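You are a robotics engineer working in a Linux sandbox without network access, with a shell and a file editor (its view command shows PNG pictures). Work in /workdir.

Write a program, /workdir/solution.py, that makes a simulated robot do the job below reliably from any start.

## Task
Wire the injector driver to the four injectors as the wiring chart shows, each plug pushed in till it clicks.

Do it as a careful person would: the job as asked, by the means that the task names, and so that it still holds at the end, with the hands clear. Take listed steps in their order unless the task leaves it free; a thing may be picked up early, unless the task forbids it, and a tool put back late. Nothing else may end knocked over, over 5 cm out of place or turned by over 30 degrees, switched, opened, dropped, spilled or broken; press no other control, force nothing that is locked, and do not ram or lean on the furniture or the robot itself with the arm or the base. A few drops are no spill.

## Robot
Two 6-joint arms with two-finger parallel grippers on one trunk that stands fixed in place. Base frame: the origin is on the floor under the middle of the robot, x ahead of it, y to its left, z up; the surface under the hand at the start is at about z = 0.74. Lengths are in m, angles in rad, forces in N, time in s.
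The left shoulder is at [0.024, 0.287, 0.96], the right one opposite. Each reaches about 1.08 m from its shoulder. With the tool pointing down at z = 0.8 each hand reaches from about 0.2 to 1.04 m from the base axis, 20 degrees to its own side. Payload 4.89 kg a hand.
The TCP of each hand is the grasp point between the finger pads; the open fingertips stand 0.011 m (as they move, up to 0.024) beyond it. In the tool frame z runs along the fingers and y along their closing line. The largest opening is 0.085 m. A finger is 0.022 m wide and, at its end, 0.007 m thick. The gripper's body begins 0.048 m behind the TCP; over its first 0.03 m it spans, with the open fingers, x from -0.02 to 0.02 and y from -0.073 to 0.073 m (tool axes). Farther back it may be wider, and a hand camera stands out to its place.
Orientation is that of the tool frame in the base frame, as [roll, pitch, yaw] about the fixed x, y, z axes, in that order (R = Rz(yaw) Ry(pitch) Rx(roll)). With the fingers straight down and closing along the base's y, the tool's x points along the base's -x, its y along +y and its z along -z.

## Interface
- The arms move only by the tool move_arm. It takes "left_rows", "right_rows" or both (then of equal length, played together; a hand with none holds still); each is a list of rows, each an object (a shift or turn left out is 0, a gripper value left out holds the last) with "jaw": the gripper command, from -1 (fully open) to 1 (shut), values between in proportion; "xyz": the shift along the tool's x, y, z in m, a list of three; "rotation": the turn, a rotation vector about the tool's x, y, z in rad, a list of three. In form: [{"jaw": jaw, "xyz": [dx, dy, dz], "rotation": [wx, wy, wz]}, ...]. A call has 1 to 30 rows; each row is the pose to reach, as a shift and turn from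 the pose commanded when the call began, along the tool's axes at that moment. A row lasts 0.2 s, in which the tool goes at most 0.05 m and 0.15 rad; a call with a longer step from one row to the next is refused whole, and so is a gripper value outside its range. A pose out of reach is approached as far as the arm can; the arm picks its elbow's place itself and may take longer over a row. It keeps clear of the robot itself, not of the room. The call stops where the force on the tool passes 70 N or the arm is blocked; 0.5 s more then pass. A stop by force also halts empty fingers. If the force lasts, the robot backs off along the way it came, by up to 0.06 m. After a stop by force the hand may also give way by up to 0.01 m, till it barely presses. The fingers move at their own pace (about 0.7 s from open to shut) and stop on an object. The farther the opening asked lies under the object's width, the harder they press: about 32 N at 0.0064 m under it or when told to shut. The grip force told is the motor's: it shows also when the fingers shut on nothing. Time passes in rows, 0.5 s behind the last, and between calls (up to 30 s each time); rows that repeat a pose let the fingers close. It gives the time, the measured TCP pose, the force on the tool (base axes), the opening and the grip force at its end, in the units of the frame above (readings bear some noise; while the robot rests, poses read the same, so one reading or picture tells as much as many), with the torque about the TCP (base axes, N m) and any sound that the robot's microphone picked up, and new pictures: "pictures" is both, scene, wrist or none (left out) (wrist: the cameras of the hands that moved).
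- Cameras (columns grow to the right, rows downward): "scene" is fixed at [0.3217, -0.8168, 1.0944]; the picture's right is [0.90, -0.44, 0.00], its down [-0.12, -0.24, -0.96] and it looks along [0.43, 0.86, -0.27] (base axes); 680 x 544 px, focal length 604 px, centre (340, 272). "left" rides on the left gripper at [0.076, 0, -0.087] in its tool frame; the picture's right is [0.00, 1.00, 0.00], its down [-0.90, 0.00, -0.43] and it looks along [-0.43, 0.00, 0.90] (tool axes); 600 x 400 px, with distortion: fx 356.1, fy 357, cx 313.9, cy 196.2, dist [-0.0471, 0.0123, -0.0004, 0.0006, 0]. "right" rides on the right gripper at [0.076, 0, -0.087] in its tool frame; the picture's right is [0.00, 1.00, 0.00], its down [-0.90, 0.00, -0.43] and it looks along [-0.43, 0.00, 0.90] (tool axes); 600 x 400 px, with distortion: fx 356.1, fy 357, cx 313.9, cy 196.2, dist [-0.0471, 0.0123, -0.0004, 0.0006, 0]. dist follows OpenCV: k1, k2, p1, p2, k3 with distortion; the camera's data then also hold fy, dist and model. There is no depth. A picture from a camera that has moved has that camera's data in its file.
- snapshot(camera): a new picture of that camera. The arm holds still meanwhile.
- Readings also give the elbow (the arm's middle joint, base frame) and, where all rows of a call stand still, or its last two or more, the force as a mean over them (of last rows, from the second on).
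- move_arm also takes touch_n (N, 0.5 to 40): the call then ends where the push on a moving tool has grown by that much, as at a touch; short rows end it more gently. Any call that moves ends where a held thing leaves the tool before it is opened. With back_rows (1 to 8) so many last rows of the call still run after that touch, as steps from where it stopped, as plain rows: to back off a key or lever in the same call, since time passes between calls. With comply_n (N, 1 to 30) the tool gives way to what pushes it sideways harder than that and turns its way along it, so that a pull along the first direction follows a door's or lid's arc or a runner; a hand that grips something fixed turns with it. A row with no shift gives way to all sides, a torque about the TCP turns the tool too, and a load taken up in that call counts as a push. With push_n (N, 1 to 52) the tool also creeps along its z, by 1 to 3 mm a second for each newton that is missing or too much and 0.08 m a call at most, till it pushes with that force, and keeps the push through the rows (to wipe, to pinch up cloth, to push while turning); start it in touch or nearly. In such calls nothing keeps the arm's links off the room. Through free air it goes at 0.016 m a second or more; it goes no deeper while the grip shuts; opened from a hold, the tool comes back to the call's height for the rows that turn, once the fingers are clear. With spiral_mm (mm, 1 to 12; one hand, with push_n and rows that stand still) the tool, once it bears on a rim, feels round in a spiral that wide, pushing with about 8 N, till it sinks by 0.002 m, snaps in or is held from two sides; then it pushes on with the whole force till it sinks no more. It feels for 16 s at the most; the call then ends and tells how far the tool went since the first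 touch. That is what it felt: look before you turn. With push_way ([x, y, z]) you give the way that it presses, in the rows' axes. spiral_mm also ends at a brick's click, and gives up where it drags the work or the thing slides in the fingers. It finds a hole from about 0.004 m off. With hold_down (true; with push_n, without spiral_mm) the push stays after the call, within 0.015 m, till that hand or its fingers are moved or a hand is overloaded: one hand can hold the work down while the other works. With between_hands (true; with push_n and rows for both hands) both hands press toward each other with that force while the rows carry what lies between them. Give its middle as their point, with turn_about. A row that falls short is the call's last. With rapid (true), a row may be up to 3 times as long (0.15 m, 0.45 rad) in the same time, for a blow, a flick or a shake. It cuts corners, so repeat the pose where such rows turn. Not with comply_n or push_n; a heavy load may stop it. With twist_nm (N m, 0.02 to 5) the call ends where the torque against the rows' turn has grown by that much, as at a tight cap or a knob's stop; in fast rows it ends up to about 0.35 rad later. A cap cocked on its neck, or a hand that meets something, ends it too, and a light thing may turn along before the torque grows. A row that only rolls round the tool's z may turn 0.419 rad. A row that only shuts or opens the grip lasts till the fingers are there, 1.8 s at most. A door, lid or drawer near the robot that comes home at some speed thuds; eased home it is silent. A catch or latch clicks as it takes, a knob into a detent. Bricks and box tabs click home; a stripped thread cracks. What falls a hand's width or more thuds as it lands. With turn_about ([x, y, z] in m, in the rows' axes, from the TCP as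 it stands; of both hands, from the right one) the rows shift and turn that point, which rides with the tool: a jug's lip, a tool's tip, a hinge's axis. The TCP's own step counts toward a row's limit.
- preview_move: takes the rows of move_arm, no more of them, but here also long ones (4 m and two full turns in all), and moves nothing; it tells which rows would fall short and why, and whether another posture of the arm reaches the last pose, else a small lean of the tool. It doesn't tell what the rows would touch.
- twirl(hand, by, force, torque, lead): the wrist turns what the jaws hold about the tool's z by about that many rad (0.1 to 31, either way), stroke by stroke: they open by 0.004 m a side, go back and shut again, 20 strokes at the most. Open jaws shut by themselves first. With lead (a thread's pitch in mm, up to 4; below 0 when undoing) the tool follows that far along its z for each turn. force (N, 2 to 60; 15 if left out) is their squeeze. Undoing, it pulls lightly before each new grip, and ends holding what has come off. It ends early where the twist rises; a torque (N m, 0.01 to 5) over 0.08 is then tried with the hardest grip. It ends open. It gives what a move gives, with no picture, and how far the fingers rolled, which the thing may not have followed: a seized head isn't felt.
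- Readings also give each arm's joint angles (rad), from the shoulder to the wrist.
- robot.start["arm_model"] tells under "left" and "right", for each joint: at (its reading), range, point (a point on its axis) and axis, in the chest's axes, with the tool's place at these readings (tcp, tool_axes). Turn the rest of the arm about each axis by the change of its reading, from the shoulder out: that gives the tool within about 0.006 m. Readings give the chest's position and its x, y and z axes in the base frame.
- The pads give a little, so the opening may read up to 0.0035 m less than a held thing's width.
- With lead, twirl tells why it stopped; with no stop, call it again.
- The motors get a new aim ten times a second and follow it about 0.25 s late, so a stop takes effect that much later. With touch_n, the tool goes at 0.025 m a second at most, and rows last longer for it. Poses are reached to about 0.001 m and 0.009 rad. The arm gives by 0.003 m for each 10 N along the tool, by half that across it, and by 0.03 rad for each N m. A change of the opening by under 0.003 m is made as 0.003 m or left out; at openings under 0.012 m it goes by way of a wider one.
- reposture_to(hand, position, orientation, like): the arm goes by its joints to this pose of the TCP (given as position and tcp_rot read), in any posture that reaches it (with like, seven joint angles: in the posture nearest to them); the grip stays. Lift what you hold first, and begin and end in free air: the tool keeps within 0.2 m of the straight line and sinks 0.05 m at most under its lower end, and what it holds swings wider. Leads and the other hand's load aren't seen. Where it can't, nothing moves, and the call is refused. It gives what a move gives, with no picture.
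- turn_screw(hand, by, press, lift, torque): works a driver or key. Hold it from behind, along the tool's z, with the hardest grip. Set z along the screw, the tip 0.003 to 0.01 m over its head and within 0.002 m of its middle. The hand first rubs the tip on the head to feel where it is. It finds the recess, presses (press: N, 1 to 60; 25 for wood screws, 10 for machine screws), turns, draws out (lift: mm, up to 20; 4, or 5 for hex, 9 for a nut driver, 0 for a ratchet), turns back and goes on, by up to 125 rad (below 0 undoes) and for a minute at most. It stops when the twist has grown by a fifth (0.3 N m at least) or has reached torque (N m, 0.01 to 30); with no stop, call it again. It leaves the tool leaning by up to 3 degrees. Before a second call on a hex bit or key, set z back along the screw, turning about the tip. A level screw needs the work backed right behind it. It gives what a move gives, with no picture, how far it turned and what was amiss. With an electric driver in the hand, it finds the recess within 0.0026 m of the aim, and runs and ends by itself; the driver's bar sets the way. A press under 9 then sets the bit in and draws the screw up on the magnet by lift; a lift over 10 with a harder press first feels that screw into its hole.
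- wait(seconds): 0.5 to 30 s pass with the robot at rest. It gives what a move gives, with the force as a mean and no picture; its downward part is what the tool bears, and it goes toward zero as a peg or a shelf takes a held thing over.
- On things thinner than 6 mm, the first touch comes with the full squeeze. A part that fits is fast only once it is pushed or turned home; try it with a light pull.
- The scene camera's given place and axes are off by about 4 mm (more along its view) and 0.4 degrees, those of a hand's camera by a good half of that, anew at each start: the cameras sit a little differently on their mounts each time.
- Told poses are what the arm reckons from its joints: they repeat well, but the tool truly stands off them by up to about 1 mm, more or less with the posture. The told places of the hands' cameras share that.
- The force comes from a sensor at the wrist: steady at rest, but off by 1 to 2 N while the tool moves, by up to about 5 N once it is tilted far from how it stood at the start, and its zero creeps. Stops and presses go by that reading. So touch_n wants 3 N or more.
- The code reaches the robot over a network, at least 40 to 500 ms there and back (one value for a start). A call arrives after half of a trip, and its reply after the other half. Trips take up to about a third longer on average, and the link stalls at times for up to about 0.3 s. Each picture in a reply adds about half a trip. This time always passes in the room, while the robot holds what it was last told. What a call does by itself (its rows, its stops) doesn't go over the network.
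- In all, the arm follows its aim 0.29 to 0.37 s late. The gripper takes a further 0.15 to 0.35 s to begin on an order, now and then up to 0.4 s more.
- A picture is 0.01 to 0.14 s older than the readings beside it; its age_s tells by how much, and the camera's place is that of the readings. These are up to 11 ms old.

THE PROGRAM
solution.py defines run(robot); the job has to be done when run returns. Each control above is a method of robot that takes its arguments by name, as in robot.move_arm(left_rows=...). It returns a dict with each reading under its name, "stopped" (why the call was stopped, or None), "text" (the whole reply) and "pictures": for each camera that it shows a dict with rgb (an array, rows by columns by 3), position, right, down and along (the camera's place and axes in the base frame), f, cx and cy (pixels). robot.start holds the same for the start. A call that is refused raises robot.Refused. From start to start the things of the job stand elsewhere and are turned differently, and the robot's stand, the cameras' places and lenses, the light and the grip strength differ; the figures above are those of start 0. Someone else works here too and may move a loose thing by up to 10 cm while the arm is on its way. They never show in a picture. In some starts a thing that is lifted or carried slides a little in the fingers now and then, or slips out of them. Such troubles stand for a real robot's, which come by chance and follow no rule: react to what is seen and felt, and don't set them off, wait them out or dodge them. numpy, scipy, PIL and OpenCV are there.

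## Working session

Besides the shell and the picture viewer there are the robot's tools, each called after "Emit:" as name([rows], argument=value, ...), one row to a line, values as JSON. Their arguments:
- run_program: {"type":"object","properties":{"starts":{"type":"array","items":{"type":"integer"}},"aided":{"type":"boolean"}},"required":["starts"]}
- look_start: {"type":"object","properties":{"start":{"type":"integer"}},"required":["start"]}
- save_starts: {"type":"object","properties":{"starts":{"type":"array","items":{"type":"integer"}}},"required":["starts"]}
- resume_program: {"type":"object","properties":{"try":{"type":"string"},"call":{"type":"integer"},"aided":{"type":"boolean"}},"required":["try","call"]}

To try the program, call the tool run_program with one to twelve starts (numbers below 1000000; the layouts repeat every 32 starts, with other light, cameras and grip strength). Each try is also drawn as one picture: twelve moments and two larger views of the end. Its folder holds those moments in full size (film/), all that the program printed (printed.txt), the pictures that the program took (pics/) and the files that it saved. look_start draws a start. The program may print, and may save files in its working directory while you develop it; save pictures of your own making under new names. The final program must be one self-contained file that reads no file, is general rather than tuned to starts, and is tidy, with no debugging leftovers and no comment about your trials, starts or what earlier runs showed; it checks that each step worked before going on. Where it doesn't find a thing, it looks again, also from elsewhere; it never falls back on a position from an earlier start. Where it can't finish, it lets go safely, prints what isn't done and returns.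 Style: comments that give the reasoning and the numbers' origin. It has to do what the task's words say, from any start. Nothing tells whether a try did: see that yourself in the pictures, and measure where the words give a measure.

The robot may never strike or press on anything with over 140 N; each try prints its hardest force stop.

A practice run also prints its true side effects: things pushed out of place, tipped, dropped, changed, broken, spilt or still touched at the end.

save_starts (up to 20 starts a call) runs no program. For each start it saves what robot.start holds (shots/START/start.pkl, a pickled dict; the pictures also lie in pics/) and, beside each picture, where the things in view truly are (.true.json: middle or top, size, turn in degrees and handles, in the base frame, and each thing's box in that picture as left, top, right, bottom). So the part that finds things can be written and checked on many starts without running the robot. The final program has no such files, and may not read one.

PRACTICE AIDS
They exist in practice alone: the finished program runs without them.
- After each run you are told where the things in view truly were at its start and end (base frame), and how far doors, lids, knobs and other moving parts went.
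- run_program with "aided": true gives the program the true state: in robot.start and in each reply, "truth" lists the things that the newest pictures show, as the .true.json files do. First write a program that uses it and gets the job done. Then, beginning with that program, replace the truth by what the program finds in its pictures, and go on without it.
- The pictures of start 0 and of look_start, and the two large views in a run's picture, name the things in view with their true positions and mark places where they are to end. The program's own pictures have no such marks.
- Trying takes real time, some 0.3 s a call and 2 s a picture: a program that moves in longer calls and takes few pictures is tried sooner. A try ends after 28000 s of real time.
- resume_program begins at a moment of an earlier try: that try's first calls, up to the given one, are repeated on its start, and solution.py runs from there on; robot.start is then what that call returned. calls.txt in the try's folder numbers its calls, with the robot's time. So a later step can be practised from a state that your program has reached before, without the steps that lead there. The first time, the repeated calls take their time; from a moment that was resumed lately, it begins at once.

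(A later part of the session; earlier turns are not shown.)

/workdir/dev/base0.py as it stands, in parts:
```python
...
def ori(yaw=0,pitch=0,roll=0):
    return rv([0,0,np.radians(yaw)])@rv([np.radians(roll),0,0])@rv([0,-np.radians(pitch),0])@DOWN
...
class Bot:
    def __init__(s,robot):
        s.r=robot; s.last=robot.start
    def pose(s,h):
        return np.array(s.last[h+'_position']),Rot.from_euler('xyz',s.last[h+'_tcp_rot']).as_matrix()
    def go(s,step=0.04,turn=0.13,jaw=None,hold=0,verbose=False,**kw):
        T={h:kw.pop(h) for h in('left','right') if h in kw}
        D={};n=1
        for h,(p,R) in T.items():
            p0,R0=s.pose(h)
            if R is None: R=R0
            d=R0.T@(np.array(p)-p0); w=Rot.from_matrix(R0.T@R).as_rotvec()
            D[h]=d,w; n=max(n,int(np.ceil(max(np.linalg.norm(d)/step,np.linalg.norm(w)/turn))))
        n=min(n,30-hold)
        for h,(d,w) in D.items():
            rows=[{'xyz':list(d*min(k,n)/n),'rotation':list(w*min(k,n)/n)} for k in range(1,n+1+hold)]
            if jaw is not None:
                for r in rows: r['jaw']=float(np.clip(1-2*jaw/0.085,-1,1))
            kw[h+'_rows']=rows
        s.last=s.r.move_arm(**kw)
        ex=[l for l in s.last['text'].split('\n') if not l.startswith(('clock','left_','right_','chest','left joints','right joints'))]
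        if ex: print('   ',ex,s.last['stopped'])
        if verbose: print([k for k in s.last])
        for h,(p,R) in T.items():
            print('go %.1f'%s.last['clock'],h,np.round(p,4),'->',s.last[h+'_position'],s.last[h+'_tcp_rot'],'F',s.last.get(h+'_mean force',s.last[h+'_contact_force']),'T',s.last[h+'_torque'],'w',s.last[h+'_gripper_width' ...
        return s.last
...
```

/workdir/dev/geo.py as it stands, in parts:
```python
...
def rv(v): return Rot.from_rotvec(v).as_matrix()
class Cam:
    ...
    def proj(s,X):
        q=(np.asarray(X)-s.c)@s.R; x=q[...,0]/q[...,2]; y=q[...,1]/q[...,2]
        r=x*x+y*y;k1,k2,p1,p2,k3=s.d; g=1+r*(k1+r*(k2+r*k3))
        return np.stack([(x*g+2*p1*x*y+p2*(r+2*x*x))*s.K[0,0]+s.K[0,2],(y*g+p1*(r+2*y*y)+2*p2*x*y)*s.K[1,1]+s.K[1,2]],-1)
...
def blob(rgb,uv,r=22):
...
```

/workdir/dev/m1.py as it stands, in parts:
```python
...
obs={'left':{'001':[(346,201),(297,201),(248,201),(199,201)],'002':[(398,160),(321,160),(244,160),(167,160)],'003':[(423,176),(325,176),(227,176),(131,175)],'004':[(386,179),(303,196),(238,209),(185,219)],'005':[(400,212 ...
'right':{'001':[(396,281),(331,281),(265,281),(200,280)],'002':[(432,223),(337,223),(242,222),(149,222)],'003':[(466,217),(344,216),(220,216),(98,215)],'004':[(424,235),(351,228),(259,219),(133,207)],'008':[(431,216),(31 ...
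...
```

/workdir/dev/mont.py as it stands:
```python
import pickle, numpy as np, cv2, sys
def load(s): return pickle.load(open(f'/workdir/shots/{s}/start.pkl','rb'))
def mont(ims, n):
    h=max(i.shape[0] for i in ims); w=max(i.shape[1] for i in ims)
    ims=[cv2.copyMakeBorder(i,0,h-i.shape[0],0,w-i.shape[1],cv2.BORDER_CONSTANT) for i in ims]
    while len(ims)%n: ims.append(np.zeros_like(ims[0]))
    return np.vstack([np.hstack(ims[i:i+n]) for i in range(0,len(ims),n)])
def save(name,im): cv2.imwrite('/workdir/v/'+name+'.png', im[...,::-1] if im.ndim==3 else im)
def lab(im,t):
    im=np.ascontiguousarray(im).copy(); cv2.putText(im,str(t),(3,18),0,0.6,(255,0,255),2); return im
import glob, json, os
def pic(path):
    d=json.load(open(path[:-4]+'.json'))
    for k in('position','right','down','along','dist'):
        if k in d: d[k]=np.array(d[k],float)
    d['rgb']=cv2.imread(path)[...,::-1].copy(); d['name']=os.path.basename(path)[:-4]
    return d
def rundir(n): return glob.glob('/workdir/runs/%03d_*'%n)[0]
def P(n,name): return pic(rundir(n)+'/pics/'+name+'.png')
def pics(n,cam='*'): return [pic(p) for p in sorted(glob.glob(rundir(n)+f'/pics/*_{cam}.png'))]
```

View /workdir/v/a.png

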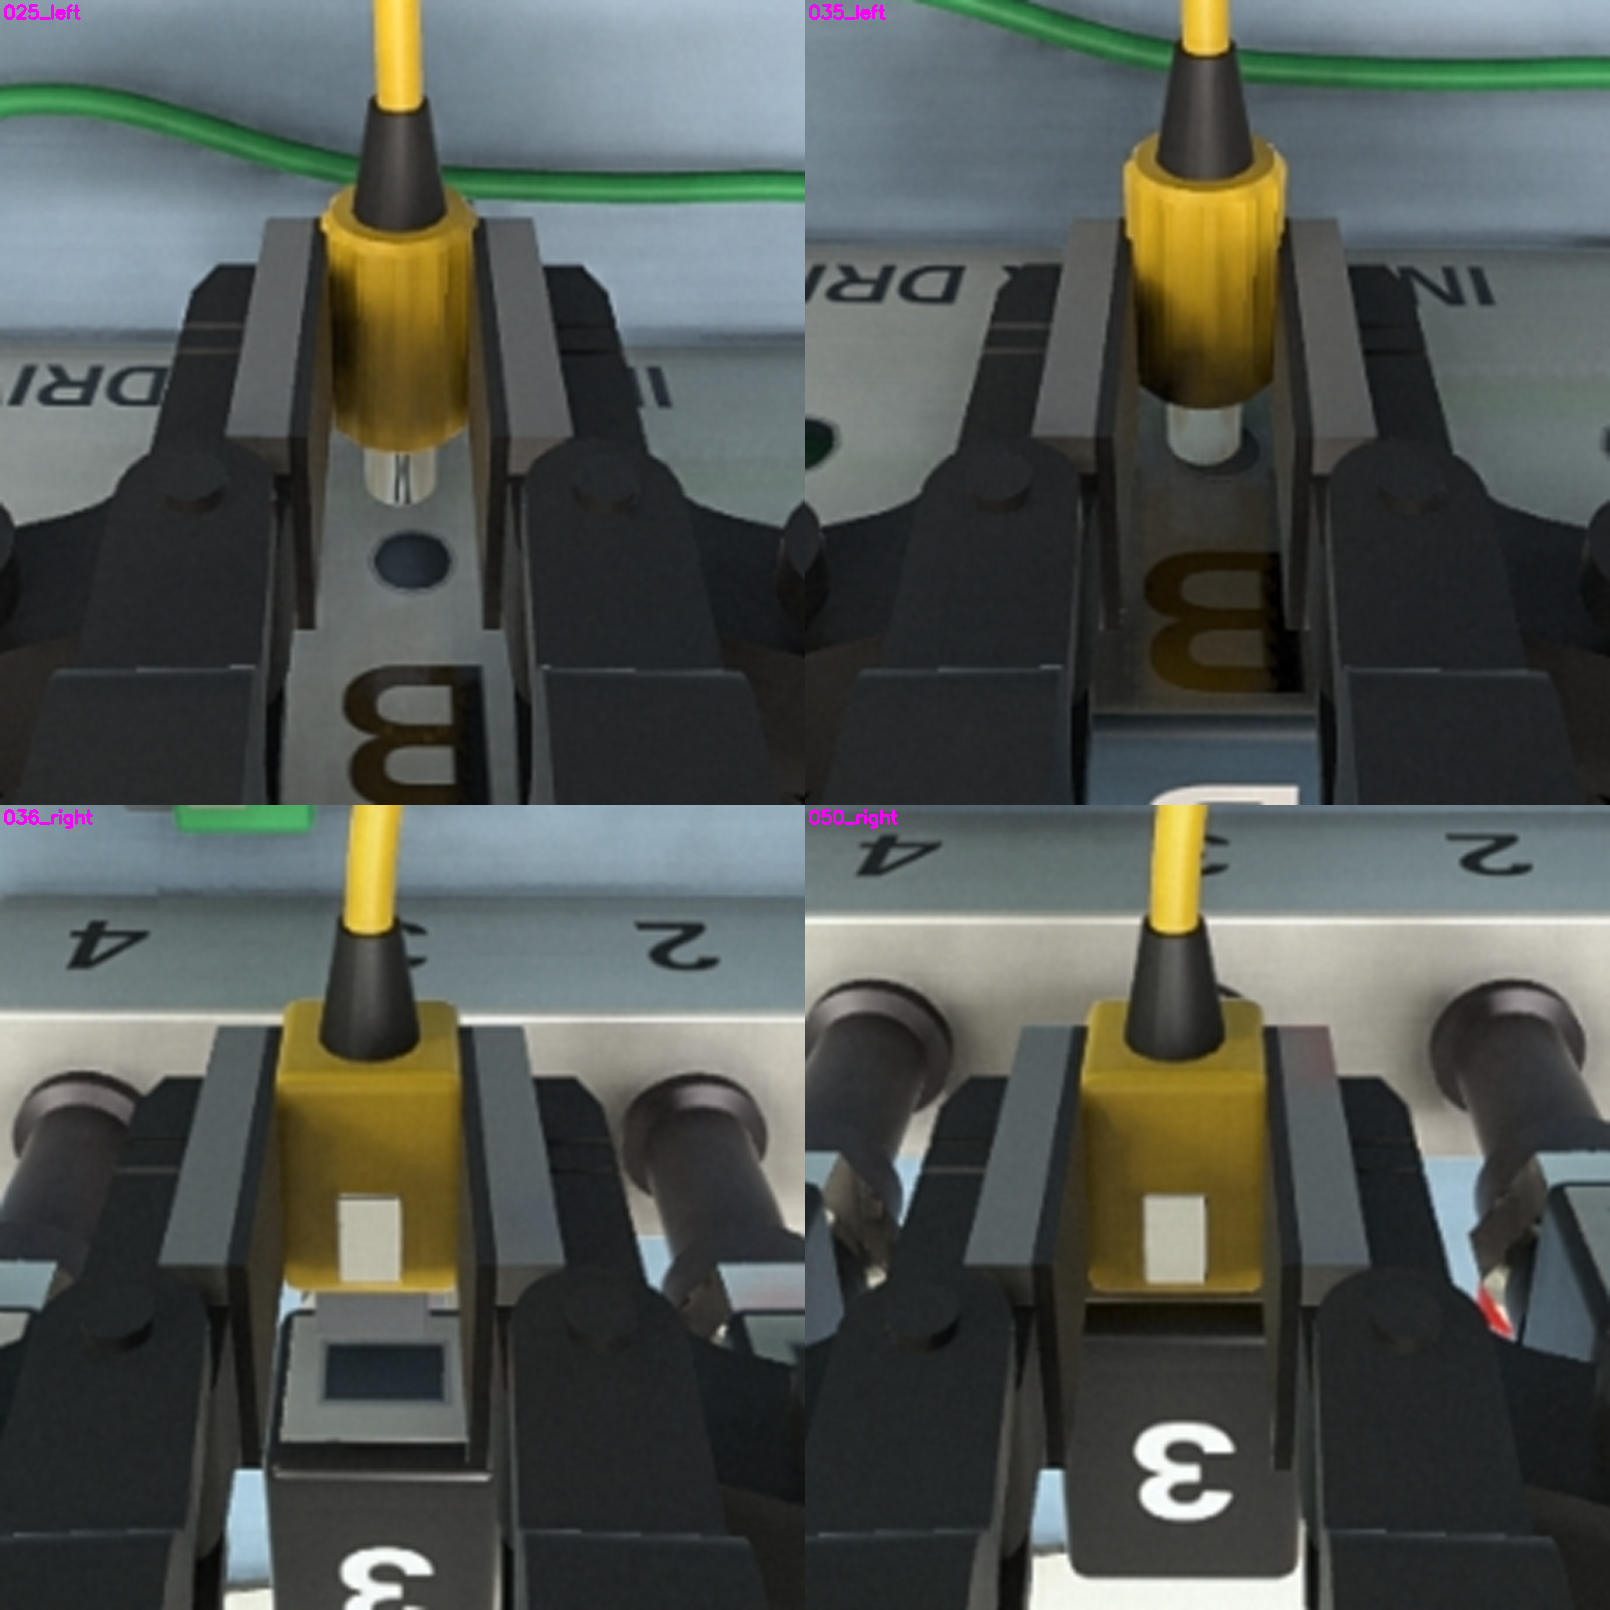

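```bash
cd /workdir; python3 - <<'E'
s=open('dev/base0.py').read()
s=s.replace("s.r=robot; s.last=robot.start","s.r=robot; s.last=robot.start; s.cmd={h:s.pose(h) for h in ('left','right')}")
s=s.replace("p0,R0=s.pose(h)\n","p0,R0=s.cmd[h]\n")
s=s.replace("D[h]=d,w;","s.cmd[h]=np.array(p),R; D[h]=d,w;")
open('dev/base0.py','w').write(s)
E
cat dev/base0.py > solution.py; cat >> solution.py <<'E'
def run(robot):
    b=Bot(robot)
    b.cmd={'left':(np.array([0.76,0.12,0.803]),ori()),'right':(np.array([0.76,-0.22,0.87]),ori())}
    h,y,z='left',0.1042,0.8033
    for dy,dz in [(0,0),(.6,0),(1.2,0),(1.8,0),(-.6,0),(-1.2,0),(0,.6),(0,1.2),(0,1.8),(0,-.6),(0,-1.2),(0,-1.8)]:
        print(dy,dz)
        b.go(left=([0.787,y+dy/1e3,z+dz/1e3],ori()),hold=2)
        b.go(left=([0.795,y+dy/1e3,z+dz/1e3],ori()),step=0.002,hold=2)
    b.go(left=([0.785,y,z],ori()),hold=2)
    b.go(left=([0.789,y-0.002,z-0.001],ori()),hold=2)
    print('spiral')
    b.go(left=b.cmd['left'],hold=3,push_n=22,push_way=[-1,0,0],spiral_mm=4,pictures='wrist')
    b.go(left=b.cmd['left'],hold=3)
    p=b.cmd['left'][0].copy()
    for k in range(10):
        p=p-[0.0015,0,0]
        b.go(left=(p,ori()),hold=3)
    b.go(left=b.cmd['left'],pictures='wrist')
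E
```

```text
(no output)
```

Emit:
resume_program(try="003_start0", call=17)

```text
start 0: the program ran to its end; ended at 109 s after 39 calls; force stops 0; side effects: wr yellow lead a is still touched; wr yellow lead b is still touched; picture: runs/005_start0/film.png
truly, at the start (base frame, m): red injector lead middle [0.679, 0.026, 0.744]; red round plug middle [0.598, 0.265, 0.748], turned 12.0 degrees; red square plug middle [0.715, -0.212, 0.748], turned 164.0 degrees; yellow injector lead middle [0.595, -0.088, 0.743]; yellow round plug middle [0.603, 0.17, 0.748], turned -2.0 degrees; yellow square plug middle [0.586, -0.344, 0.748], turned 178.0 degrees; green injector lead middle [0.786, -0.007, 0.743]; green round plug middle [0.784, 0.251, 0.748], turned 0.0 degrees; green square plug middle [0.787, -0.264, 0.748], turned -180.0 degrees; blue injector lead middle [0.672, 0.023, 0.743]; blue round plug middle [0.7, 0.279, 0.748], turned -7.0 degrees; blue square plug middle [0.639, -0.232, 0.748], turned 173.0 degrees
truly, at the end (base frame, m): red injector lead middle [0.67, 0.027, 0.744]; red round plug middle [0.6, 0.269, 0.748], turned 8.0 degrees; red square plug middle [0.716, -0.213, 0.748], turned 171.0 degrees; yellow injector lead middle [0.675, -0.056, 0.781]; yellow round plug middle [0.786, 0.104, 0.784], turned -90.0 degrees; yellow square plug middle [0.76, -0.22, 0.851], turned -90.0 degrees; green injector lead middle [0.786, -0.007, 0.743]; green round plug middle [0.784, 0.251, 0.748], turned 0.0 degrees; green square plug middle [0.787, -0.264, 0.748], turned -180.0 degrees; blue injector lead middle [0.672, 0.023, 0.743]; blue round plug middle [0.7, 0.279, 0.748], turned -7.0 degrees; blue square plug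 middle [0.639, -0.232, 0.748], turned 173.0 degrees; wiring chart middle [1.087, -0.083, 0.873], turned -79.0 degrees; yellow inlet cap middle [0.733, 0.515, 0.749], turned -90.0 degrees
6, 0.1039, 0.8031] [3.14, 0.0, -3.14] F [-0.05, -0.53, -0.68] T [0.07, 0.03, 0.01] w 0.0156 31.7
go 83.7 left [0.789  0.1022 0.8023] -> [0.7882, 0.1021, 0.8018] [3.14, 0.0, -3.14] F [0.06, -0.33, -0.55] T [0.03, 0.05, 0.02] w 0.0156 32.3
spiral
    ['the left tool went since the first touch: [0.0105, 0.0022, 0.0023]', 'heard: snap', 'stopped in row 4 (left hand): it sank and bears again, or is held from two sides; the commanded pose is now the measured one'] stopped in row 4 (left hand): it sank and bears again, or is held from two sides; the commanded pose is now the measured one
go 89.6 left [0.789  0.1022 0.8023] -> [0.8017, 0.1041, 0.8042] [3.122, -0.033, 3.135] F [-9.11, 0.1, 1.25] T [-0.06, -0.39, -0.12] w 0.0156 31.8
go 91.3 left [0.789  0.1022 0.8023] -> [0.8017, 0.1041, 0.8041] [3.123, -0.035, 3.135] F [-1.71, -0.22, 2.73] T [0.05, -0.12, 0.02] w 0.0156 31.6
go 92.9 left [0.7875 0.1022 0.8023] -> [0.8017, 0.1042, 0.8041] [3.124, -0.033, 3.134] F [2.37, -1.8, 0.68] T [0.03, -0.17, -0.04] w 0.0156 32.5
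go 94.5 left [0.786  0.1022 0.8023] -> [0.8016, 0.1042, 0.8041] [3.124, -0.032, 3.134] F [6.3, -1.42, -0.35] T [0.04, -0.27, -0.02] w 0.0156 31.7
go 96.1 left [0.7845 0.1022 0.8023] -> [0.8011, 0.1043, 0.804] [3.122, -0.03, 3.135] F [8.32, -0.71, -0.92] T [0.03, -0.26, -0.01] w 0.0156 31.4
go 97.7 left [0.783  0.1022 0.8023] -> [0.799, 0.1043, 0.8038] [3.124, -0.03, 3.135] F [8.87, -1.53, -1.36] T [0.05, -0.18, -0.01] w 0.0156 31.7
    ['heard: pop'] None
go 99.3 left [0.7815 0.1022 0.8023] -> [0.7943, 0.1041, 0.8041] [3.122, -0.037, 3.135] F [0.62, -0.4, -0.09] T [0.09, 0.07, 0.0] w 0.0156 31.9
go 100.9 left [0.78   0.1022 0.8023] -> [0.7933, 0.1043, 0.8041] [3.122, -0.037, 3.135] F [0.11, -0.91, -0.56] T [0.01, 0.12, 0.0] w 0.0156 31.8
go 102.5 left [0.7785 0.1022 0.8023] -> [0.7922, 0.1037, 0.8041] [3.122, -0.037, 3.135] F [0.62, -0.02, -0.4] T [-0.01, 0.06, 0.02] w 0.0156 31.9
go 104.1 left [0.777  0.1022 0.8023] -> [0.7901, 0.1049, 0.8038] [3.122, -0.037, 3.135] F [0.3, -0.45, -0.44] T [0.06, 0.08, 0.02] w 0.0156 31.9
go 105.8 left [0.7755 0.1022 0.8023] -> [0.7888, 0.1043, 0.8039] [3.122, -0.037, 3.135] F [0.69, -0.47, -0.76] T [0.08, 0.15, 0.02] w 0.0156 32.0
go 107.4 left [0.774  0.1022 0.8023] -> [0.7874, 0.1037, 0.8039] [3.122, -0.037, 3.135] F [0.34, -0.45, -0.58] T [0.09, 0.07, 0.01] w 0.0156 31.6
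go 108.4 left [0.774  0.1022 0.8023] -> [0.7874, 0.1037, 0.8039] [3.122, -0.037, 3.135] F [0.3, -0.51, -0.51] T [0.06, 0.1, 0.01] w 0.0156 31.6
```

```bash
cd /workdir; head -44 runs/005_start0/printed.txt | sed -e 's/ T \[.*//' | cut -c1-300
```

```text
0 0
go 39.0 left [0.787  0.1042 0.8033] -> [0.7867, 0.1038, 0.8036] [3.14, 0.0, -3.142] F [0.81, -0.18, -0.39]
go 41.1 left [0.795  0.1042 0.8033] -> [0.7937, 0.1042, 0.8041] [3.138, 0.0, -3.138] F [-4.78, 2.35, 1.92]
0.6 0
go 42.6 left [0.787  0.1048 0.8033] -> [0.7866, 0.1046, 0.8029] [3.14, 0.0, -3.14] F [0.28, -0.4, -0.39]
go 44.8 left [0.795  0.1048 0.8033] -> [0.7937, 0.1043, 0.8036] [3.138, -0.001, -3.14] F [-4.0, 0.42, 0.91]
1.2 0
go 46.2 left [0.787  0.1054 0.8033] -> [0.7867, 0.1053, 0.8033] [3.14, 0.0, -3.14] F [0.05, -0.48, -0.75]
go 48.4 left [0.795  0.1054 0.8033] -> [0.7934, 0.1045, 0.8036] [3.141, -0.002, 3.141] F [-3.73, -1.53, 0.91]
1.8 0
go 49.8 left [0.787  0.106  0.8033] -> [0.7868, 0.1063, 0.8037] [3.14, 0.0, -3.14] F [0.32, -0.34, -0.61]
go 52.0 left [0.795  0.106  0.8033] -> [0.7936, 0.1045, 0.8035] [3.141, -0.002, 3.141] F [-3.03, -2.03, 1.02]
-0.6 0
go 53.4 left [0.787  0.1036 0.8033] -> [0.7869, 0.104, 0.8034] [3.14, 0.0, -3.14] F [0.33, -0.49, -0.96]
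go 55.6 left [0.795  0.1036 0.8033] -> [0.7939, 0.1042, 0.8036] [3.136, -0.002, -3.138] F [-4.9, 2.57, 1.51]
-1.2 0
go 57.0 left [0.787  0.103  0.8033] -> [0.7866, 0.1032, 0.8036] [3.14, 0.0, -3.14] F [0.43, -0.36, -0.54]
go 59.2 left [0.795  0.103  0.8033] -> [0.7938, 0.104, 0.8033] [3.134, -0.002, -3.138] F [-5.31, 4.34, 1.51]
0 0.6
go 60.6 left [0.787  0.1042 0.8039] -> [0.7869, 0.1041, 0.8037] [3.14, 0.0, -3.14] F [0.16, 0.11, -1.15]
go 62.9 left [0.795  0.1042 0.8039] -> [0.7937, 0.1043, 0.8034] [3.138, -0.002, -3.14] F [-3.76, 1.0, -0.34]
0 1.2
go 64.3 left [0.787  0.1042 0.8045] -> [0.7869, 0.1044, 0.8045] [3.14, 0.0, -3.14] F [0.41, -0.33, -0.9]
go 66.5 left [0.795  0.1042 0.8045] -> [0.7935, 0.1042, 0.8038] [3.138, -0.003, -3.14] F [-4.09, 0.53, -1.33]
0 1.8
go 67.9 left [0.787  0.1042 0.8051] -> [0.7869, 0.1043, 0.8048] [3.14, 0.0, -3.14] F [0.35, -0.57, -0.72]
go 70.1 left [0.795  0.1042 0.8051] -> [0.7935, 0.1041, 0.8037] [3.138, -0.005, -3.14] F [-3.58, 1.47, -2.57]
0 -0.6
go 71.5 left [0.787  0.1042 0.8027] -> [0.7867, 0.1043, 0.8026] [3.14, 0.0, -3.14] F [0.27, -0.4, -0.94]
go 73.7 left [0.795  0.1042 0.8027] -> [0.7938, 0.1042, 0.803] [3.138, 0.0, -3.14] F [-5.36, 1.61, 2.34]
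0 -1.2
go 75.1 left [0.787  0.1042 0.8021] -> [0.7868, 0.1042, 0.8021] [3.14, 0.0, -3.14] F [-0.06, 0.2, -1.07]
go 77.2 left [0.795  0.1042 0.8021] -> [0.7917, 0.104, 0.8021] [3.138, -0.007, -3.14] F [-9.52, 1.31, 2.2]
0 -1.8
go 78.7 left [0.787  0.1042 0.8015] -> [0.7867, 0.1042, 0.8014] [3.14, 0.0, -3.14] F [0.25, -0.34, -0.83]
go 80.9 left [0.795  0.1042 0.8015] -> [0.7914, 0.1039, 0.8009] [3.14, -0.011, 3.141] F [-10.19, -0.13, 0.35]
go 82.3 left [0.785  0.1042 0.8033] -> [0.7846, 0.1039, 0.8031] [3.14, 0.0, -3.14] F [-0.05, -0.53, -0.68]
go 83.7 left [0.789  0.1022 0.8023] -> [0.7882, 0.1021, 0.8018] [3.14, 0.0, -3.14] F [0.06, -0.33, -0.55]
spiral
    ['the left tool went since the first touch: [0.0105, 0.0022, 0.0023]', 'heard: snap', 'stopped in row 4 (left hand): it sank and bears again, or is held from two sides; the commanded pose is now the measured one'] stopped in row 4 (left hand): it sank and bears again, or is held from two sides; 
go 89.6 left [0.789  0.1022 0.8023] -> [0.8017, 0.1041, 0.8042] [3.122, -0.033, 3.135] F [-9.11, 0.1, 1.25]
go 91.3 left [0.789  0.1022 0.8023] -> [0.8017, 0.1041, 0.8041] [3.123, -0.035, 3.135] F [-1.71, -0.22, 2.73]
go 92.9 left [0.7875 0.1022 0.8023] -> [0.8017, 0.1042, 0.8041] [3.124, -0.033, 3.134] F [2.37, -1.8, 0.68]
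go 94.5 left [0.786  0.1022 0.8023] -> [0.8016, 0.1042, 0.8041] [3.124, -0.032, 3.134] F [6.3, -1.42, -0.35]
```

```bash
cd /workdir/dev; cat > m2.py <<'E'
from geo import *
ims=[]
for s in (0,3,7):
  for h in ('left','right'):
    d=load(s); p=d['pictures'][h]; c=Cam(p)
    R=Rot.from_euler('xyz',d[h+'_tcp_rot']).as_matrix(); t=np.array(d[h+'_position'])
    Z=5
    im=cv2.resize(p['rgb'],None,fx=Z,fy=Z,interpolation=cv2.INTER_CUBIC); im=(255*(im/255.)**.6).astype(np.uint8)
    for sg in(-1,1):
        for q in [[.011,.0426,.011],[-.011,.0426,.011],[-.011,.0426,-.0265],[.011,.0426,-.0265],[.011,.0496,.011]]:
            u=c.proj(t+R@(np.array(q)*[1,sg,1])); cv2.circle(im,tuple(((u+.5)*Z).astype(int)),2,(255,0,0),-1)
    if s==0: ims.append(np.hstack([im[240*Z:,110*Z:210*Z],im[240*Z:,420*Z:520*Z]]))
save('a',mont(ims,2))
A=[];B=[]
for s in range(32):
  for h in ('left','right'):
    d=load(s); p=d['pictures'][h]; c=Cam(p)
    R=Rot.from_euler('xyz',d[h+'_tcp_rot']).as_matrix(); t=np.array(d[h+'_position'])
    A.append(np.r_[R.T@(c.c-t),(R.T@c.R).ravel(),p['f'],p['fy'],p['cx'],p['cy'],p['dist'],d[h+'_gripper_width']])
print(np.mean(A,0).round(5),np.std(A,0).round(5))
save('b',mont([lab(cv2.resize(load(s)['pictures'][h]['rgb'],None,fx=.42,fy=.42,interpolation=cv2.INTER_AREA),s) for s in range(32) for h in('right','left')],8))
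E
python3 m2.py
```

```text
[ 7.5760e-02 -5.0000e-05 -8.6960e-02 -2.0000e-04 -9.0261e-01 -4.3045e-01
  1.0000e+00 -3.0000e-04  1.8000e-04 -2.9000e-04 -4.3045e-01  9.0261e-01
  3.5610e+02  3.5700e+02  3.1390e+02  1.9620e+02 -4.7100e-02  1.2300e-02
 -4.0000e-04  6.0000e-04  0.0000e+00  8.5170e-02] [5.90e-04 5.20e-04 3.30e-04 1.01e-03 4.00e-04 8.50e-04 0.00e+00 1.02e-03
 1.09e-03 1.11e-03 8.50e-04 4.00e-04 0.00e+00 0.00e+00 0.00e+00 0.00e+00
 0.00e+00 0.00e+00 0.00e+00 0.00e+00 0.00e+00 9.00e-05]
```

View /workdir/v/a.png

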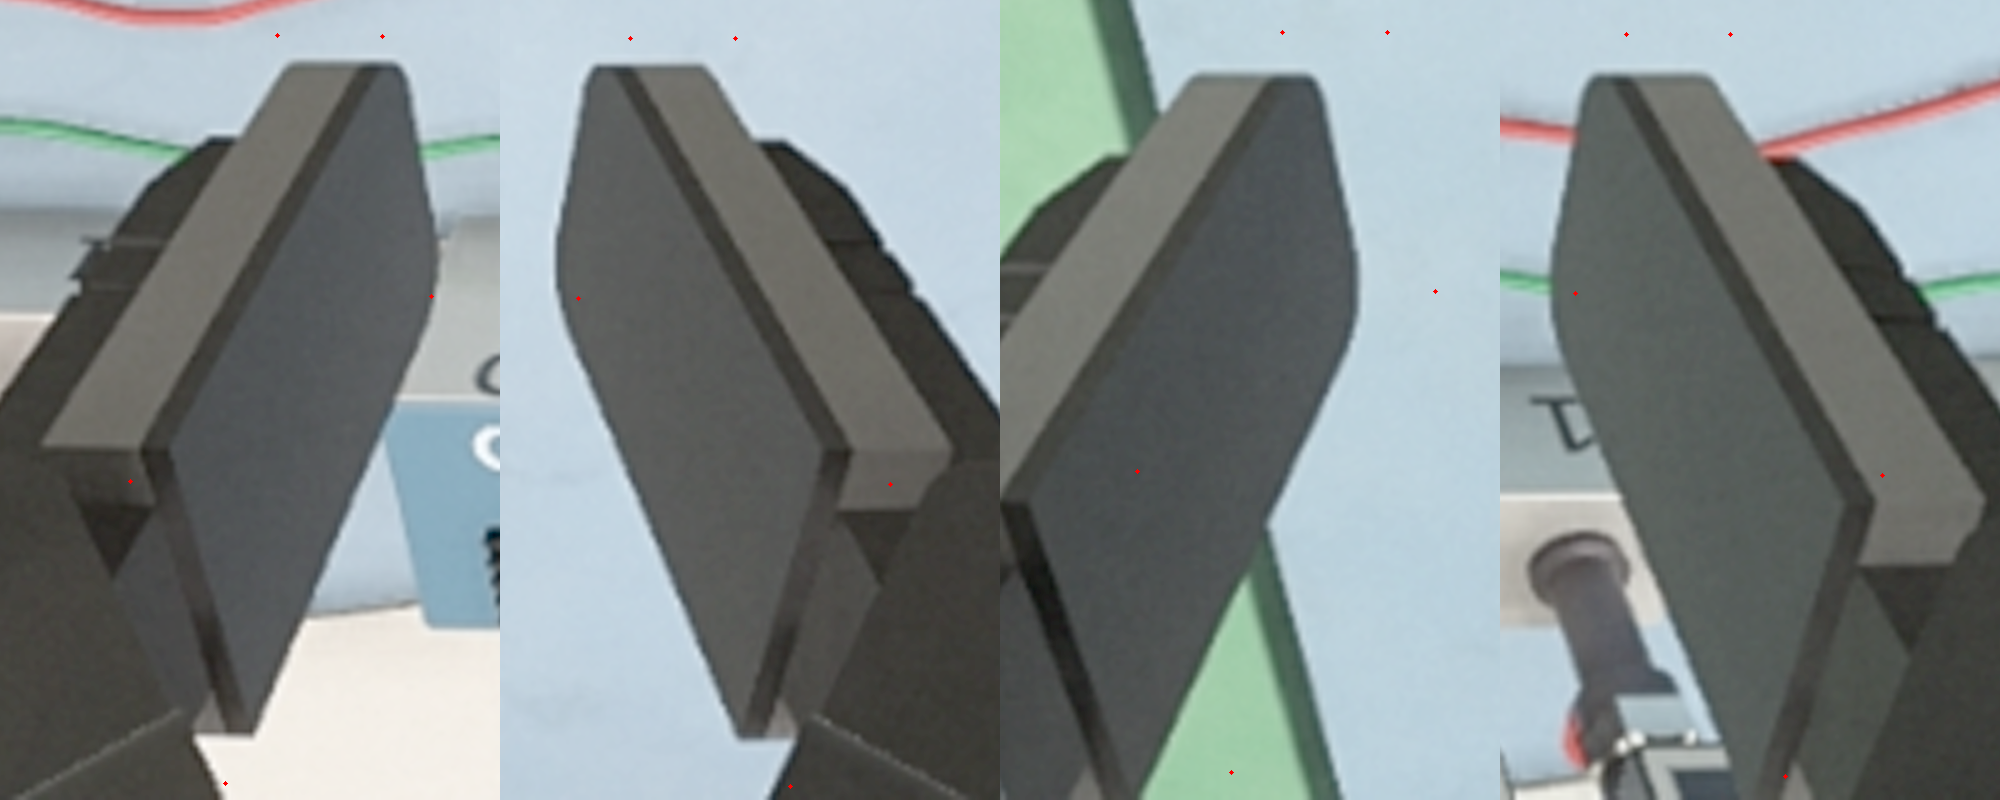

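View /workdir/v/b.png

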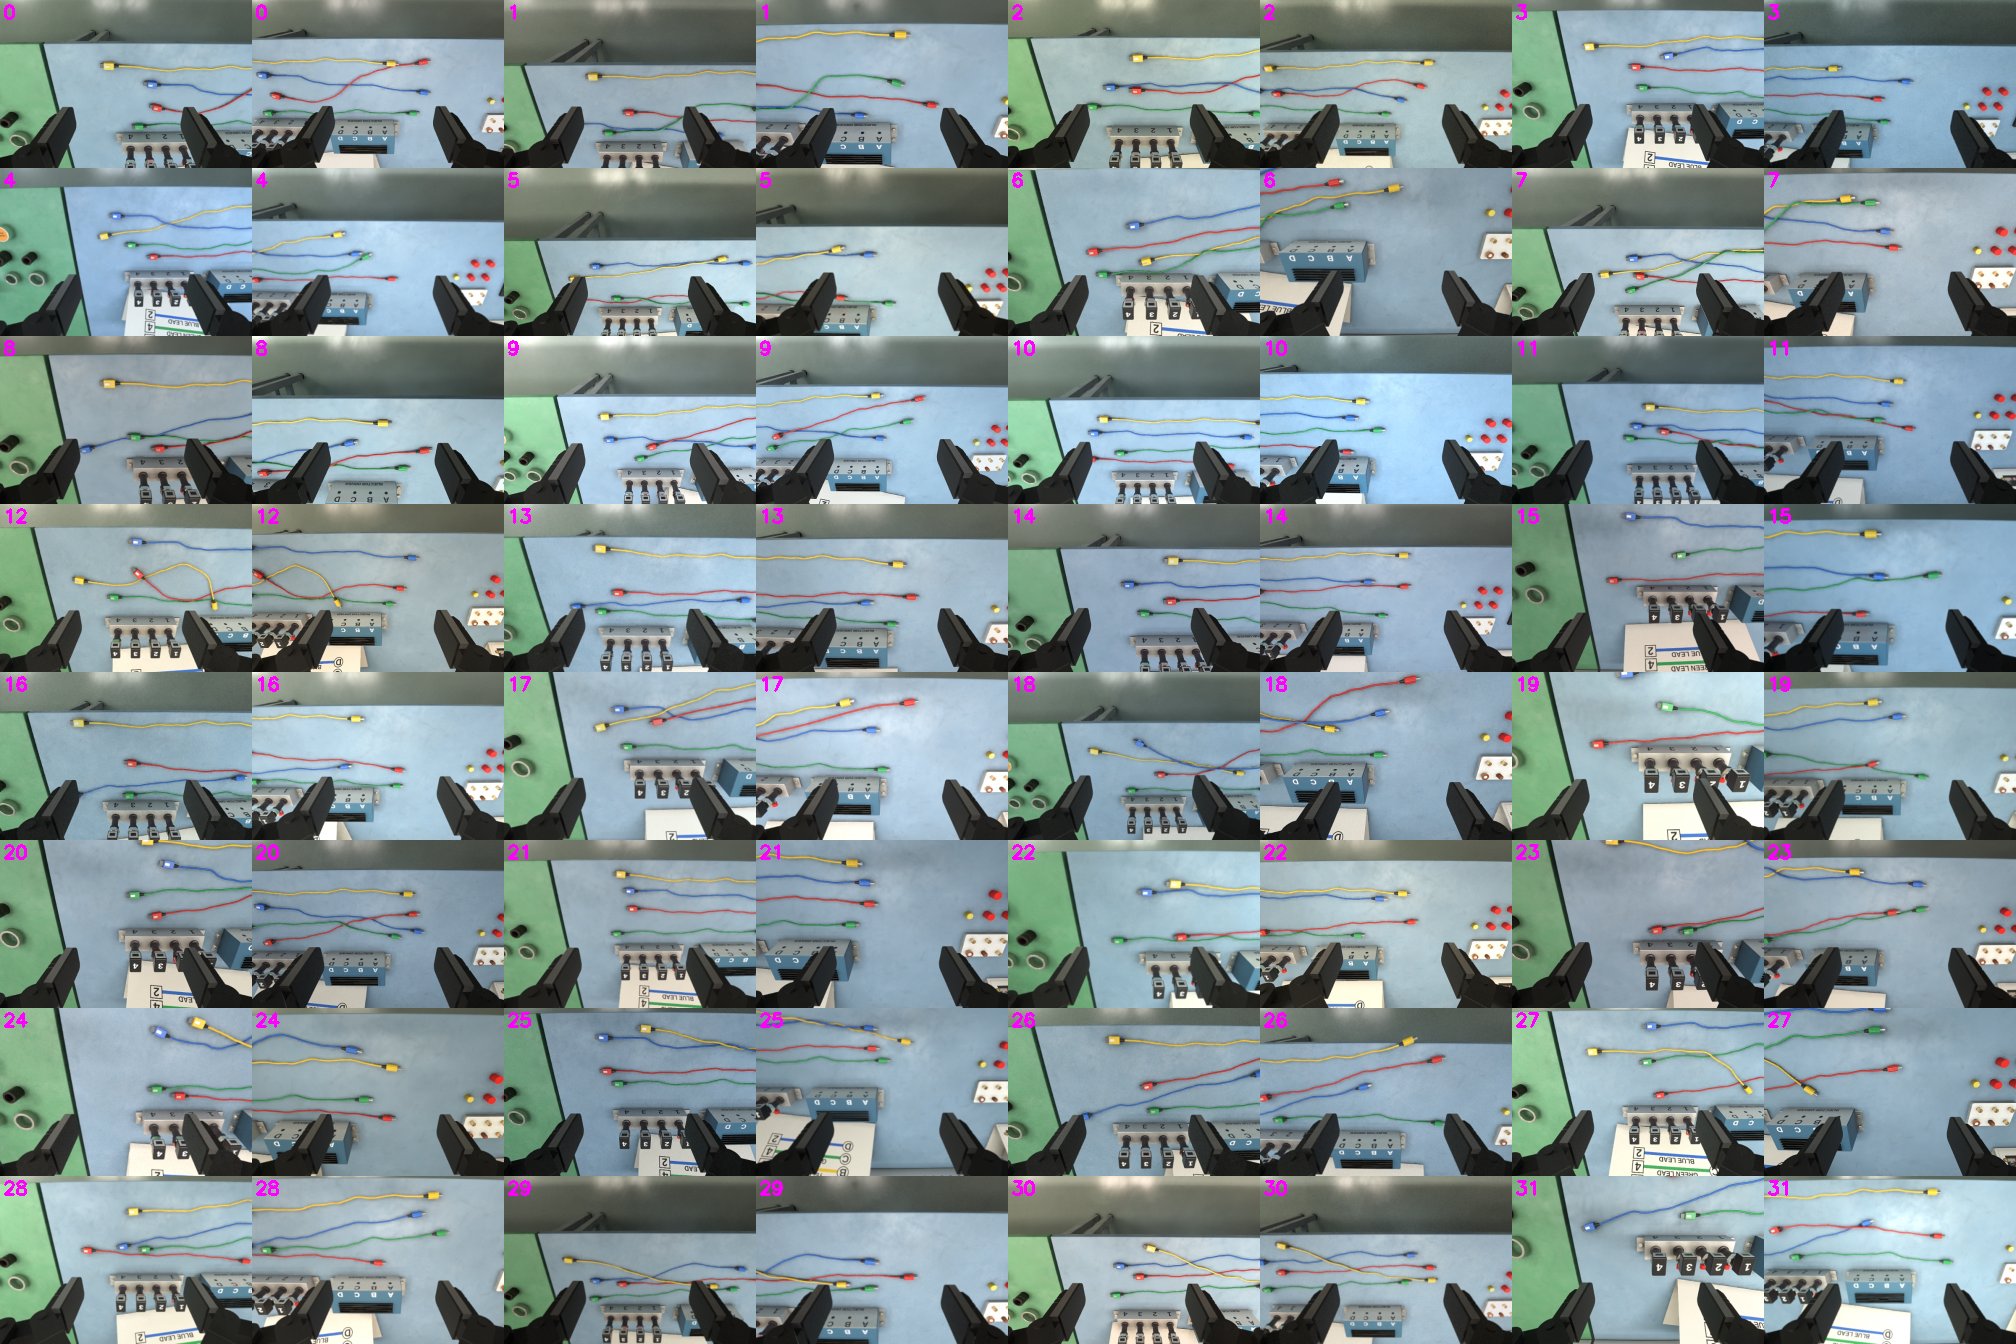

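```bash
cd /workdir/dev; cat > m3.py <<'E'
from geo import *
import re
# camera pose in tool frame through one run
L=[l for l in open(rundir(3)+'/printed.txt') if l.startswith('go')]
for h in('left','right'):
    ps=pics(3,h)[1:]; ls=[l for l in L if h in l]
    for p,l in zip(ps,ls):
        m=re.search(r'-> (\[.*?\]) (\[.*?\])',l); t=np.array(eval(m[1])); R=Rot.from_euler('xyz',eval(m[2])).as_matrix(); c=Cam(p)
        print(p['name'],(R.T@(c.c-t)*1000).round(2),Rot.from_matrix(R.T@c.R).as_euler('xyz').round(4),p['age_s'])
E
python3 m3.py; python3 - <<'E'
import sys; sys.path.insert(0,'/workdir/dev')
from geo import *
for s in range(8):
  for h in ('left','right'):
    d=load(s); p=d['pictures'][h]; c=Cam(p)
    R=Rot.from_euler('xyz',d[h+'_tcp_rot']).as_matrix(); t=np.array(d[h+'_position'])
    print(s,h,(R.T@(c.c-t)*1000).round(2),Rot.from_matrix(R.T@c.R).as_euler('xyz').round(4), ((np.array(d['arm_model'][h]['tcp'])+[0,0,.96]-t)*1000).round(1))
E
```

```text
001_left [ 76.08  -1.25 -86.86] [-4.4680e-01 -4.0000e-04  1.5691e+00] 0.105
002_left [ 76.1   -0.72 -86.72] [-4.4700e-01 -3.0000e-04  1.5707e+00] 0.102
003_left [ 76.05  -0.62 -87.02] [-4.4630e-01 -4.0000e-04  1.5703e+00] 0.122
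004_left [ 76.07  -0.57 -86.24] [-4.4560e-01  1.1000e-03  1.5708e+00] 0.116
005_left [ 76.44  -0.87 -86.99] [-4.4690e-01 -3.0000e-04  1.5688e+00] 0.089
007_left [ 75.88  -0.89 -87.03] [-4.4600e-01 -1.2000e-03  1.5696e+00] 0.09
009_left [ 76.07  -0.89 -86.68] [-4.4610e-01 -1.0000e-04  1.5708e+00] 0.114
011_left [ 76.07  -0.66 -86.55] [-4.4750e-01 -7.0000e-04  1.5697e+00] 0.114
012_left [ 7.633e+01  1.000e-02 -8.645e+01] [-4.4440e-01 -1.3000e-03  1.5714e+00] 0.098
013_left [ 76.55   0.17 -86.6 ] [-0.4443 -0.0018  1.5707] 0.105
014_left [ 76.16   0.19 -86.6 ] [-4.4410e-01 -4.0000e-04  1.5706e+00] 0.101
015_left [ 7.635e+01  8.000e-02 -8.680e+01] [-4.4360e-01 -4.0000e-04  1.5704e+00] 0.098
016_left [ 76.63   0.09 -86.65] [-0.4446 -0.0026  1.5699] 0.095
017_left [ 76.39   0.2  -86.71] [-0.4442 -0.002   1.5696] 0.102
018_left [ 76.1   -0.66 -86.73] [-4.4640e-01 -2.0000e-04  1.5717e+00] 0.099
019_left [ 75.9   -0.84 -86.5 ] [-0.4463 -0.      1.5709] 0.096
001_right [ 76.06  -0.72 -87.57] [-4.4650e-01  2.0000e-04  1.5705e+00] 0.112
002_right [ 75.74  -0.43 -87.68] [-4.457e-01 -9.000e-04  1.570e+00] 0.109
003_right [ 75.69  -0.55 -87.52] [-4.4570e-01 -1.2000e-03  1.5704e+00] 0.096
004_right [ 7.606e+01 -5.000e-02 -8.804e+01] [-4.4510e-01 -8.0000e-04  1.5703e+00] 0.089
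008_right [ 75.59  -0.73 -87.51] [-4.4550e-01 -3.0000e-04  1.5709e+00] 0.12
009_right [ 76.29  -0.54 -87.31] [-4.4740e-01 -1.2000e-03  1.5704e+00] 0.12
011_right [ 76.37  -0.82 -87.04] [-4.4740e-01  9.0000e-04  1.5711e+00] 0.087
012_right [ 74.95  -0.42 -87.53] [-0.4444  0.0016  1.5711] 0.104
013_right [ 75.26  -0.94 -87.42] [-0.4452  0.0022  1.57  ] 0.111
014_right [ 75.08  -0.55 -87.2 ] [-0.4466  0.0021  1.5699] 0.108
015_right [ 75.28  -0.56 -87.1 ] [-0.4465  0.0024  1.5697] 0.105
016_right [ 75.09  -0.84 -87.17] [-0.4453  0.0018  1.5697] 0.102
017_right [ 75.01  -0.57 -87.43] [-0.4439  0.0019  1.5704] 0.109
018_right [ 76.42  -0.39 -87.15] [-4.4580e-01 -2.0000e-04  1.5707e+00] 0.106
019_right [ 76.37  -0.59 -87.15] [-4.4700e-01  4.0000e-04  1.5702e+00] 0.103
0 left [ 76.2   -0.67 -86.5 ] [-4.4690e-01 -4.0000e-04  1.5692e+00] [0. 0. 0.]
0 right [ 76.3   -0.49 -87.3 ] [-4.4600e-01 -1.5000e-03  1.5701e+00] [-0.2  0.   0. ]
1 left [ 76.5  -0.3 -86.8] [-4.4400e-01  1.1000e-03  1.5696e+00] [-0.2  0.3  0.1]
1 right [ 76.5    0.28 -87.2 ] [-4.441e-01  2.000e-04  1.572e+00] [0.  0.1 0. ]
2 left [ 74.9   -0.42 -86.4 ] [-4.4450e-01  4.0000e-04  1.5721e+00] [0. 0. 0.]
2 right [ 75.1   -0.97 -87.3 ] [-4.4380e-01 -4.0000e-04  1.5709e+00] [ 0.1  0.  -0.2]
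3 left [ 76.1    0.41 -86.6 ] [-4.4450e-01  1.3000e-03  1.5715e+00] [ 0.  -0.1  0. ]
3 right [ 75.57   0.71 -87.05] [-4.4520e-01  5.0000e-04  1.5713e+00] [0.  0.  0.1]
4 left [ 76.1   -0.58 -86.8 ] [-4.451e-01  1.000e-03  1.571e+00] [0.  0.  0.1]
4 right [ 76.4   -0.23 -87.2 ] [-4.457e-01  1.100e-03  1.572e+00] [-0.2  0.   0.1]
5 left [ 76.4    0.32 -86.6 ] [-4.4530e-01  1.1000e-03  1.5702e+00] [ 0.2  0.2 -0. ]
5 right [ 76.13   0.78 -87.15] [-4.4360e-01  3.0000e-04  1.5709e+00] [0.  0.3 0. ]
6 left [ 75.     0.61 -86.5 ] [-4.4550e-01 -7.0000e-04  1.5719e+00] [ 0.   0.2 -0.1]
6 right [ 7.48e+01 -8.00e-02 -8.75e+01] [-4.4520e-01  6.0000e-04  1.5714e+00] [0.1 0.1 0. ]
7 left [ 76.2    0.71 -86.9 ] [-4.4360e-01  7.0000e-04  1.5702e+00] [-0.3  0.1  0. ]
7 right [ 75.9    0.92 -87.2 ] [-4.4450e-01  3.0000e-04  1.5698e+00] [-0.1  0.3  0. ]
```

```bash
cd /workdir/dev; cat > m4.py <<'E'
from geo import *
import re
np.set_printoptions(suppress=True,linewidth=150)
exec(open('m1.py').read().split('C={}')[0])
L=[l for l in open(rundir(3)+'/printed.txt') if l.startswith('go')]
M=Rot.from_euler('xyz',[-.445,0,np.pi/2]).as_matrix(); m0=np.array([.0758,0,-.087])
for h,O in obs.items():
    T={}
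    for p,l in zip(pics(3,h)[1:],[l for l in L if h in l]):
        m=re.search(r'-> (\[.*?\]) (\[.*?\])',l); T[p['name']]=np.array(eval(m[1])),Rot.from_euler('xyz',eval(m[2])).as_matrix()
    D0=[(P(3,k+'_'+h),np.array([blob(P(3,k+'_'+h)['rgb'],uv) for uv in v])) for k,v in O.items()]
    for lam in(-1,0,.5,1,1.5,2):
        D=[]
        for p,u in D0:
            t,R=T[p['name']]; c=Cam(p); q=dict(p); q['position']=c.c+lam*(t+R@m0-c.c)
            Rn=c.R@rv(lam*Rot.from_matrix(c.R.T@R@M).as_rotvec()); q['right'],q['down'],q['along']=Rn.T; D.append((q,u))
        def res(x):
            return np.concatenate([(Cam({**p,'f':p['f']*(1+x[18]),'fy':p['fy']*(1+x[18])},x[:6]).proj(x[6:18].reshape(4,3))-u).ravel()/0.2 for p,u in D]+[x[:3]/0.0025,x[3:6]/0.005,x[18:]/.01])
        x0=np.r_[np.zeros(6),np.array([[.82,(.16 if h=='left' else -.14)-.045*i,.8] for i in range(4)]).ravel(),0]
        r=least_squares(res,x0,x_scale=0.001); X=r.x[6:18].reshape(4,3)
        print(h,lam,'rms %.2f'%(r.fun[:-7].std()*.2),(r.x[:6]*1e3).round(1),r.x[18].round(4),(X.mean(0)*1e3).round(1),((X[0]-X[3])*1e3).round(2))
E
python3 m4.py
```

```text
left -1 rms 0.55 [-0.7  1.  -4.9 10.2  3.8 -4. ] -0.0047 [815.4  78.8 784.5] [ -0.81 144.64  -0.41]
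left 0 rms 0.37 [-1.1 -0.3 -4.8  8.1  2.1 -6.2] -0.006 [814.9  78.9 783.8] [ -0.57 144.67  -0.77]
left 0.5 rms 0.34 [-1.2 -1.  -4.7  7.1  1.3 -7.4] -0.0066 [814.7  78.9 783.5] [ -0.45 144.69  -0.95]
left 1 rms 0.37 [-1.4 -1.7 -4.7  6.1  0.4 -8.5] -0.007 [814.4  78.9 783.2] [ -0.33 144.72  -1.13]
left 1.5 rms 0.45 [-1.5 -2.4 -4.7  5.1 -0.5 -9.7] -0.0074 [814.1  79.  782.8] [ -0.21 144.75  -1.31]
left 2 rms 0.55 [ -1.7  -3.   -4.7   4.1  -1.4 -10.9] -0.0077 [813.9  79.  782.5] [ -0.09 144.79  -1.5 ]
right -1 rms 0.48 [ 1.8  0.   2.4 -1.   1.5  0.1] 0.014 [ 814.3 -212.6  869.4] [  0.2  160.62  -0.19]
right 0 rms 0.47 [ 2.3  0.3  2.7 -1.3  1.7 -0.5] 0.0084 [ 814.7 -211.5  869.2] [  0.03 161.13  -0.11]
right 0.5 rms 0.47 [ 2.5  0.4  2.8 -1.4  1.8 -0.8] 0.0055 [ 815.  -210.9  869.1] [ -0.05 161.39  -0.06]
right 1 rms 0.49 [ 2.8  0.5  2.9 -1.5  1.9 -1.2] 0.0027 [ 815.2 -210.4  869. ] [ -0.14 161.66  -0.02]
right 1.5 rms 0.52 [ 3.   0.7  3.1 -1.6  2.  -1.5] -0.0001 [ 815.4 -209.9  868.9] [ -0.22 161.93   0.02]
right 2 rms 0.55 [ 3.2  0.8  3.2 -1.7  2.1 -1.8] -0.003 [ 815.6 -209.3  868.8] [ -0.31 162.21   0.06]
```

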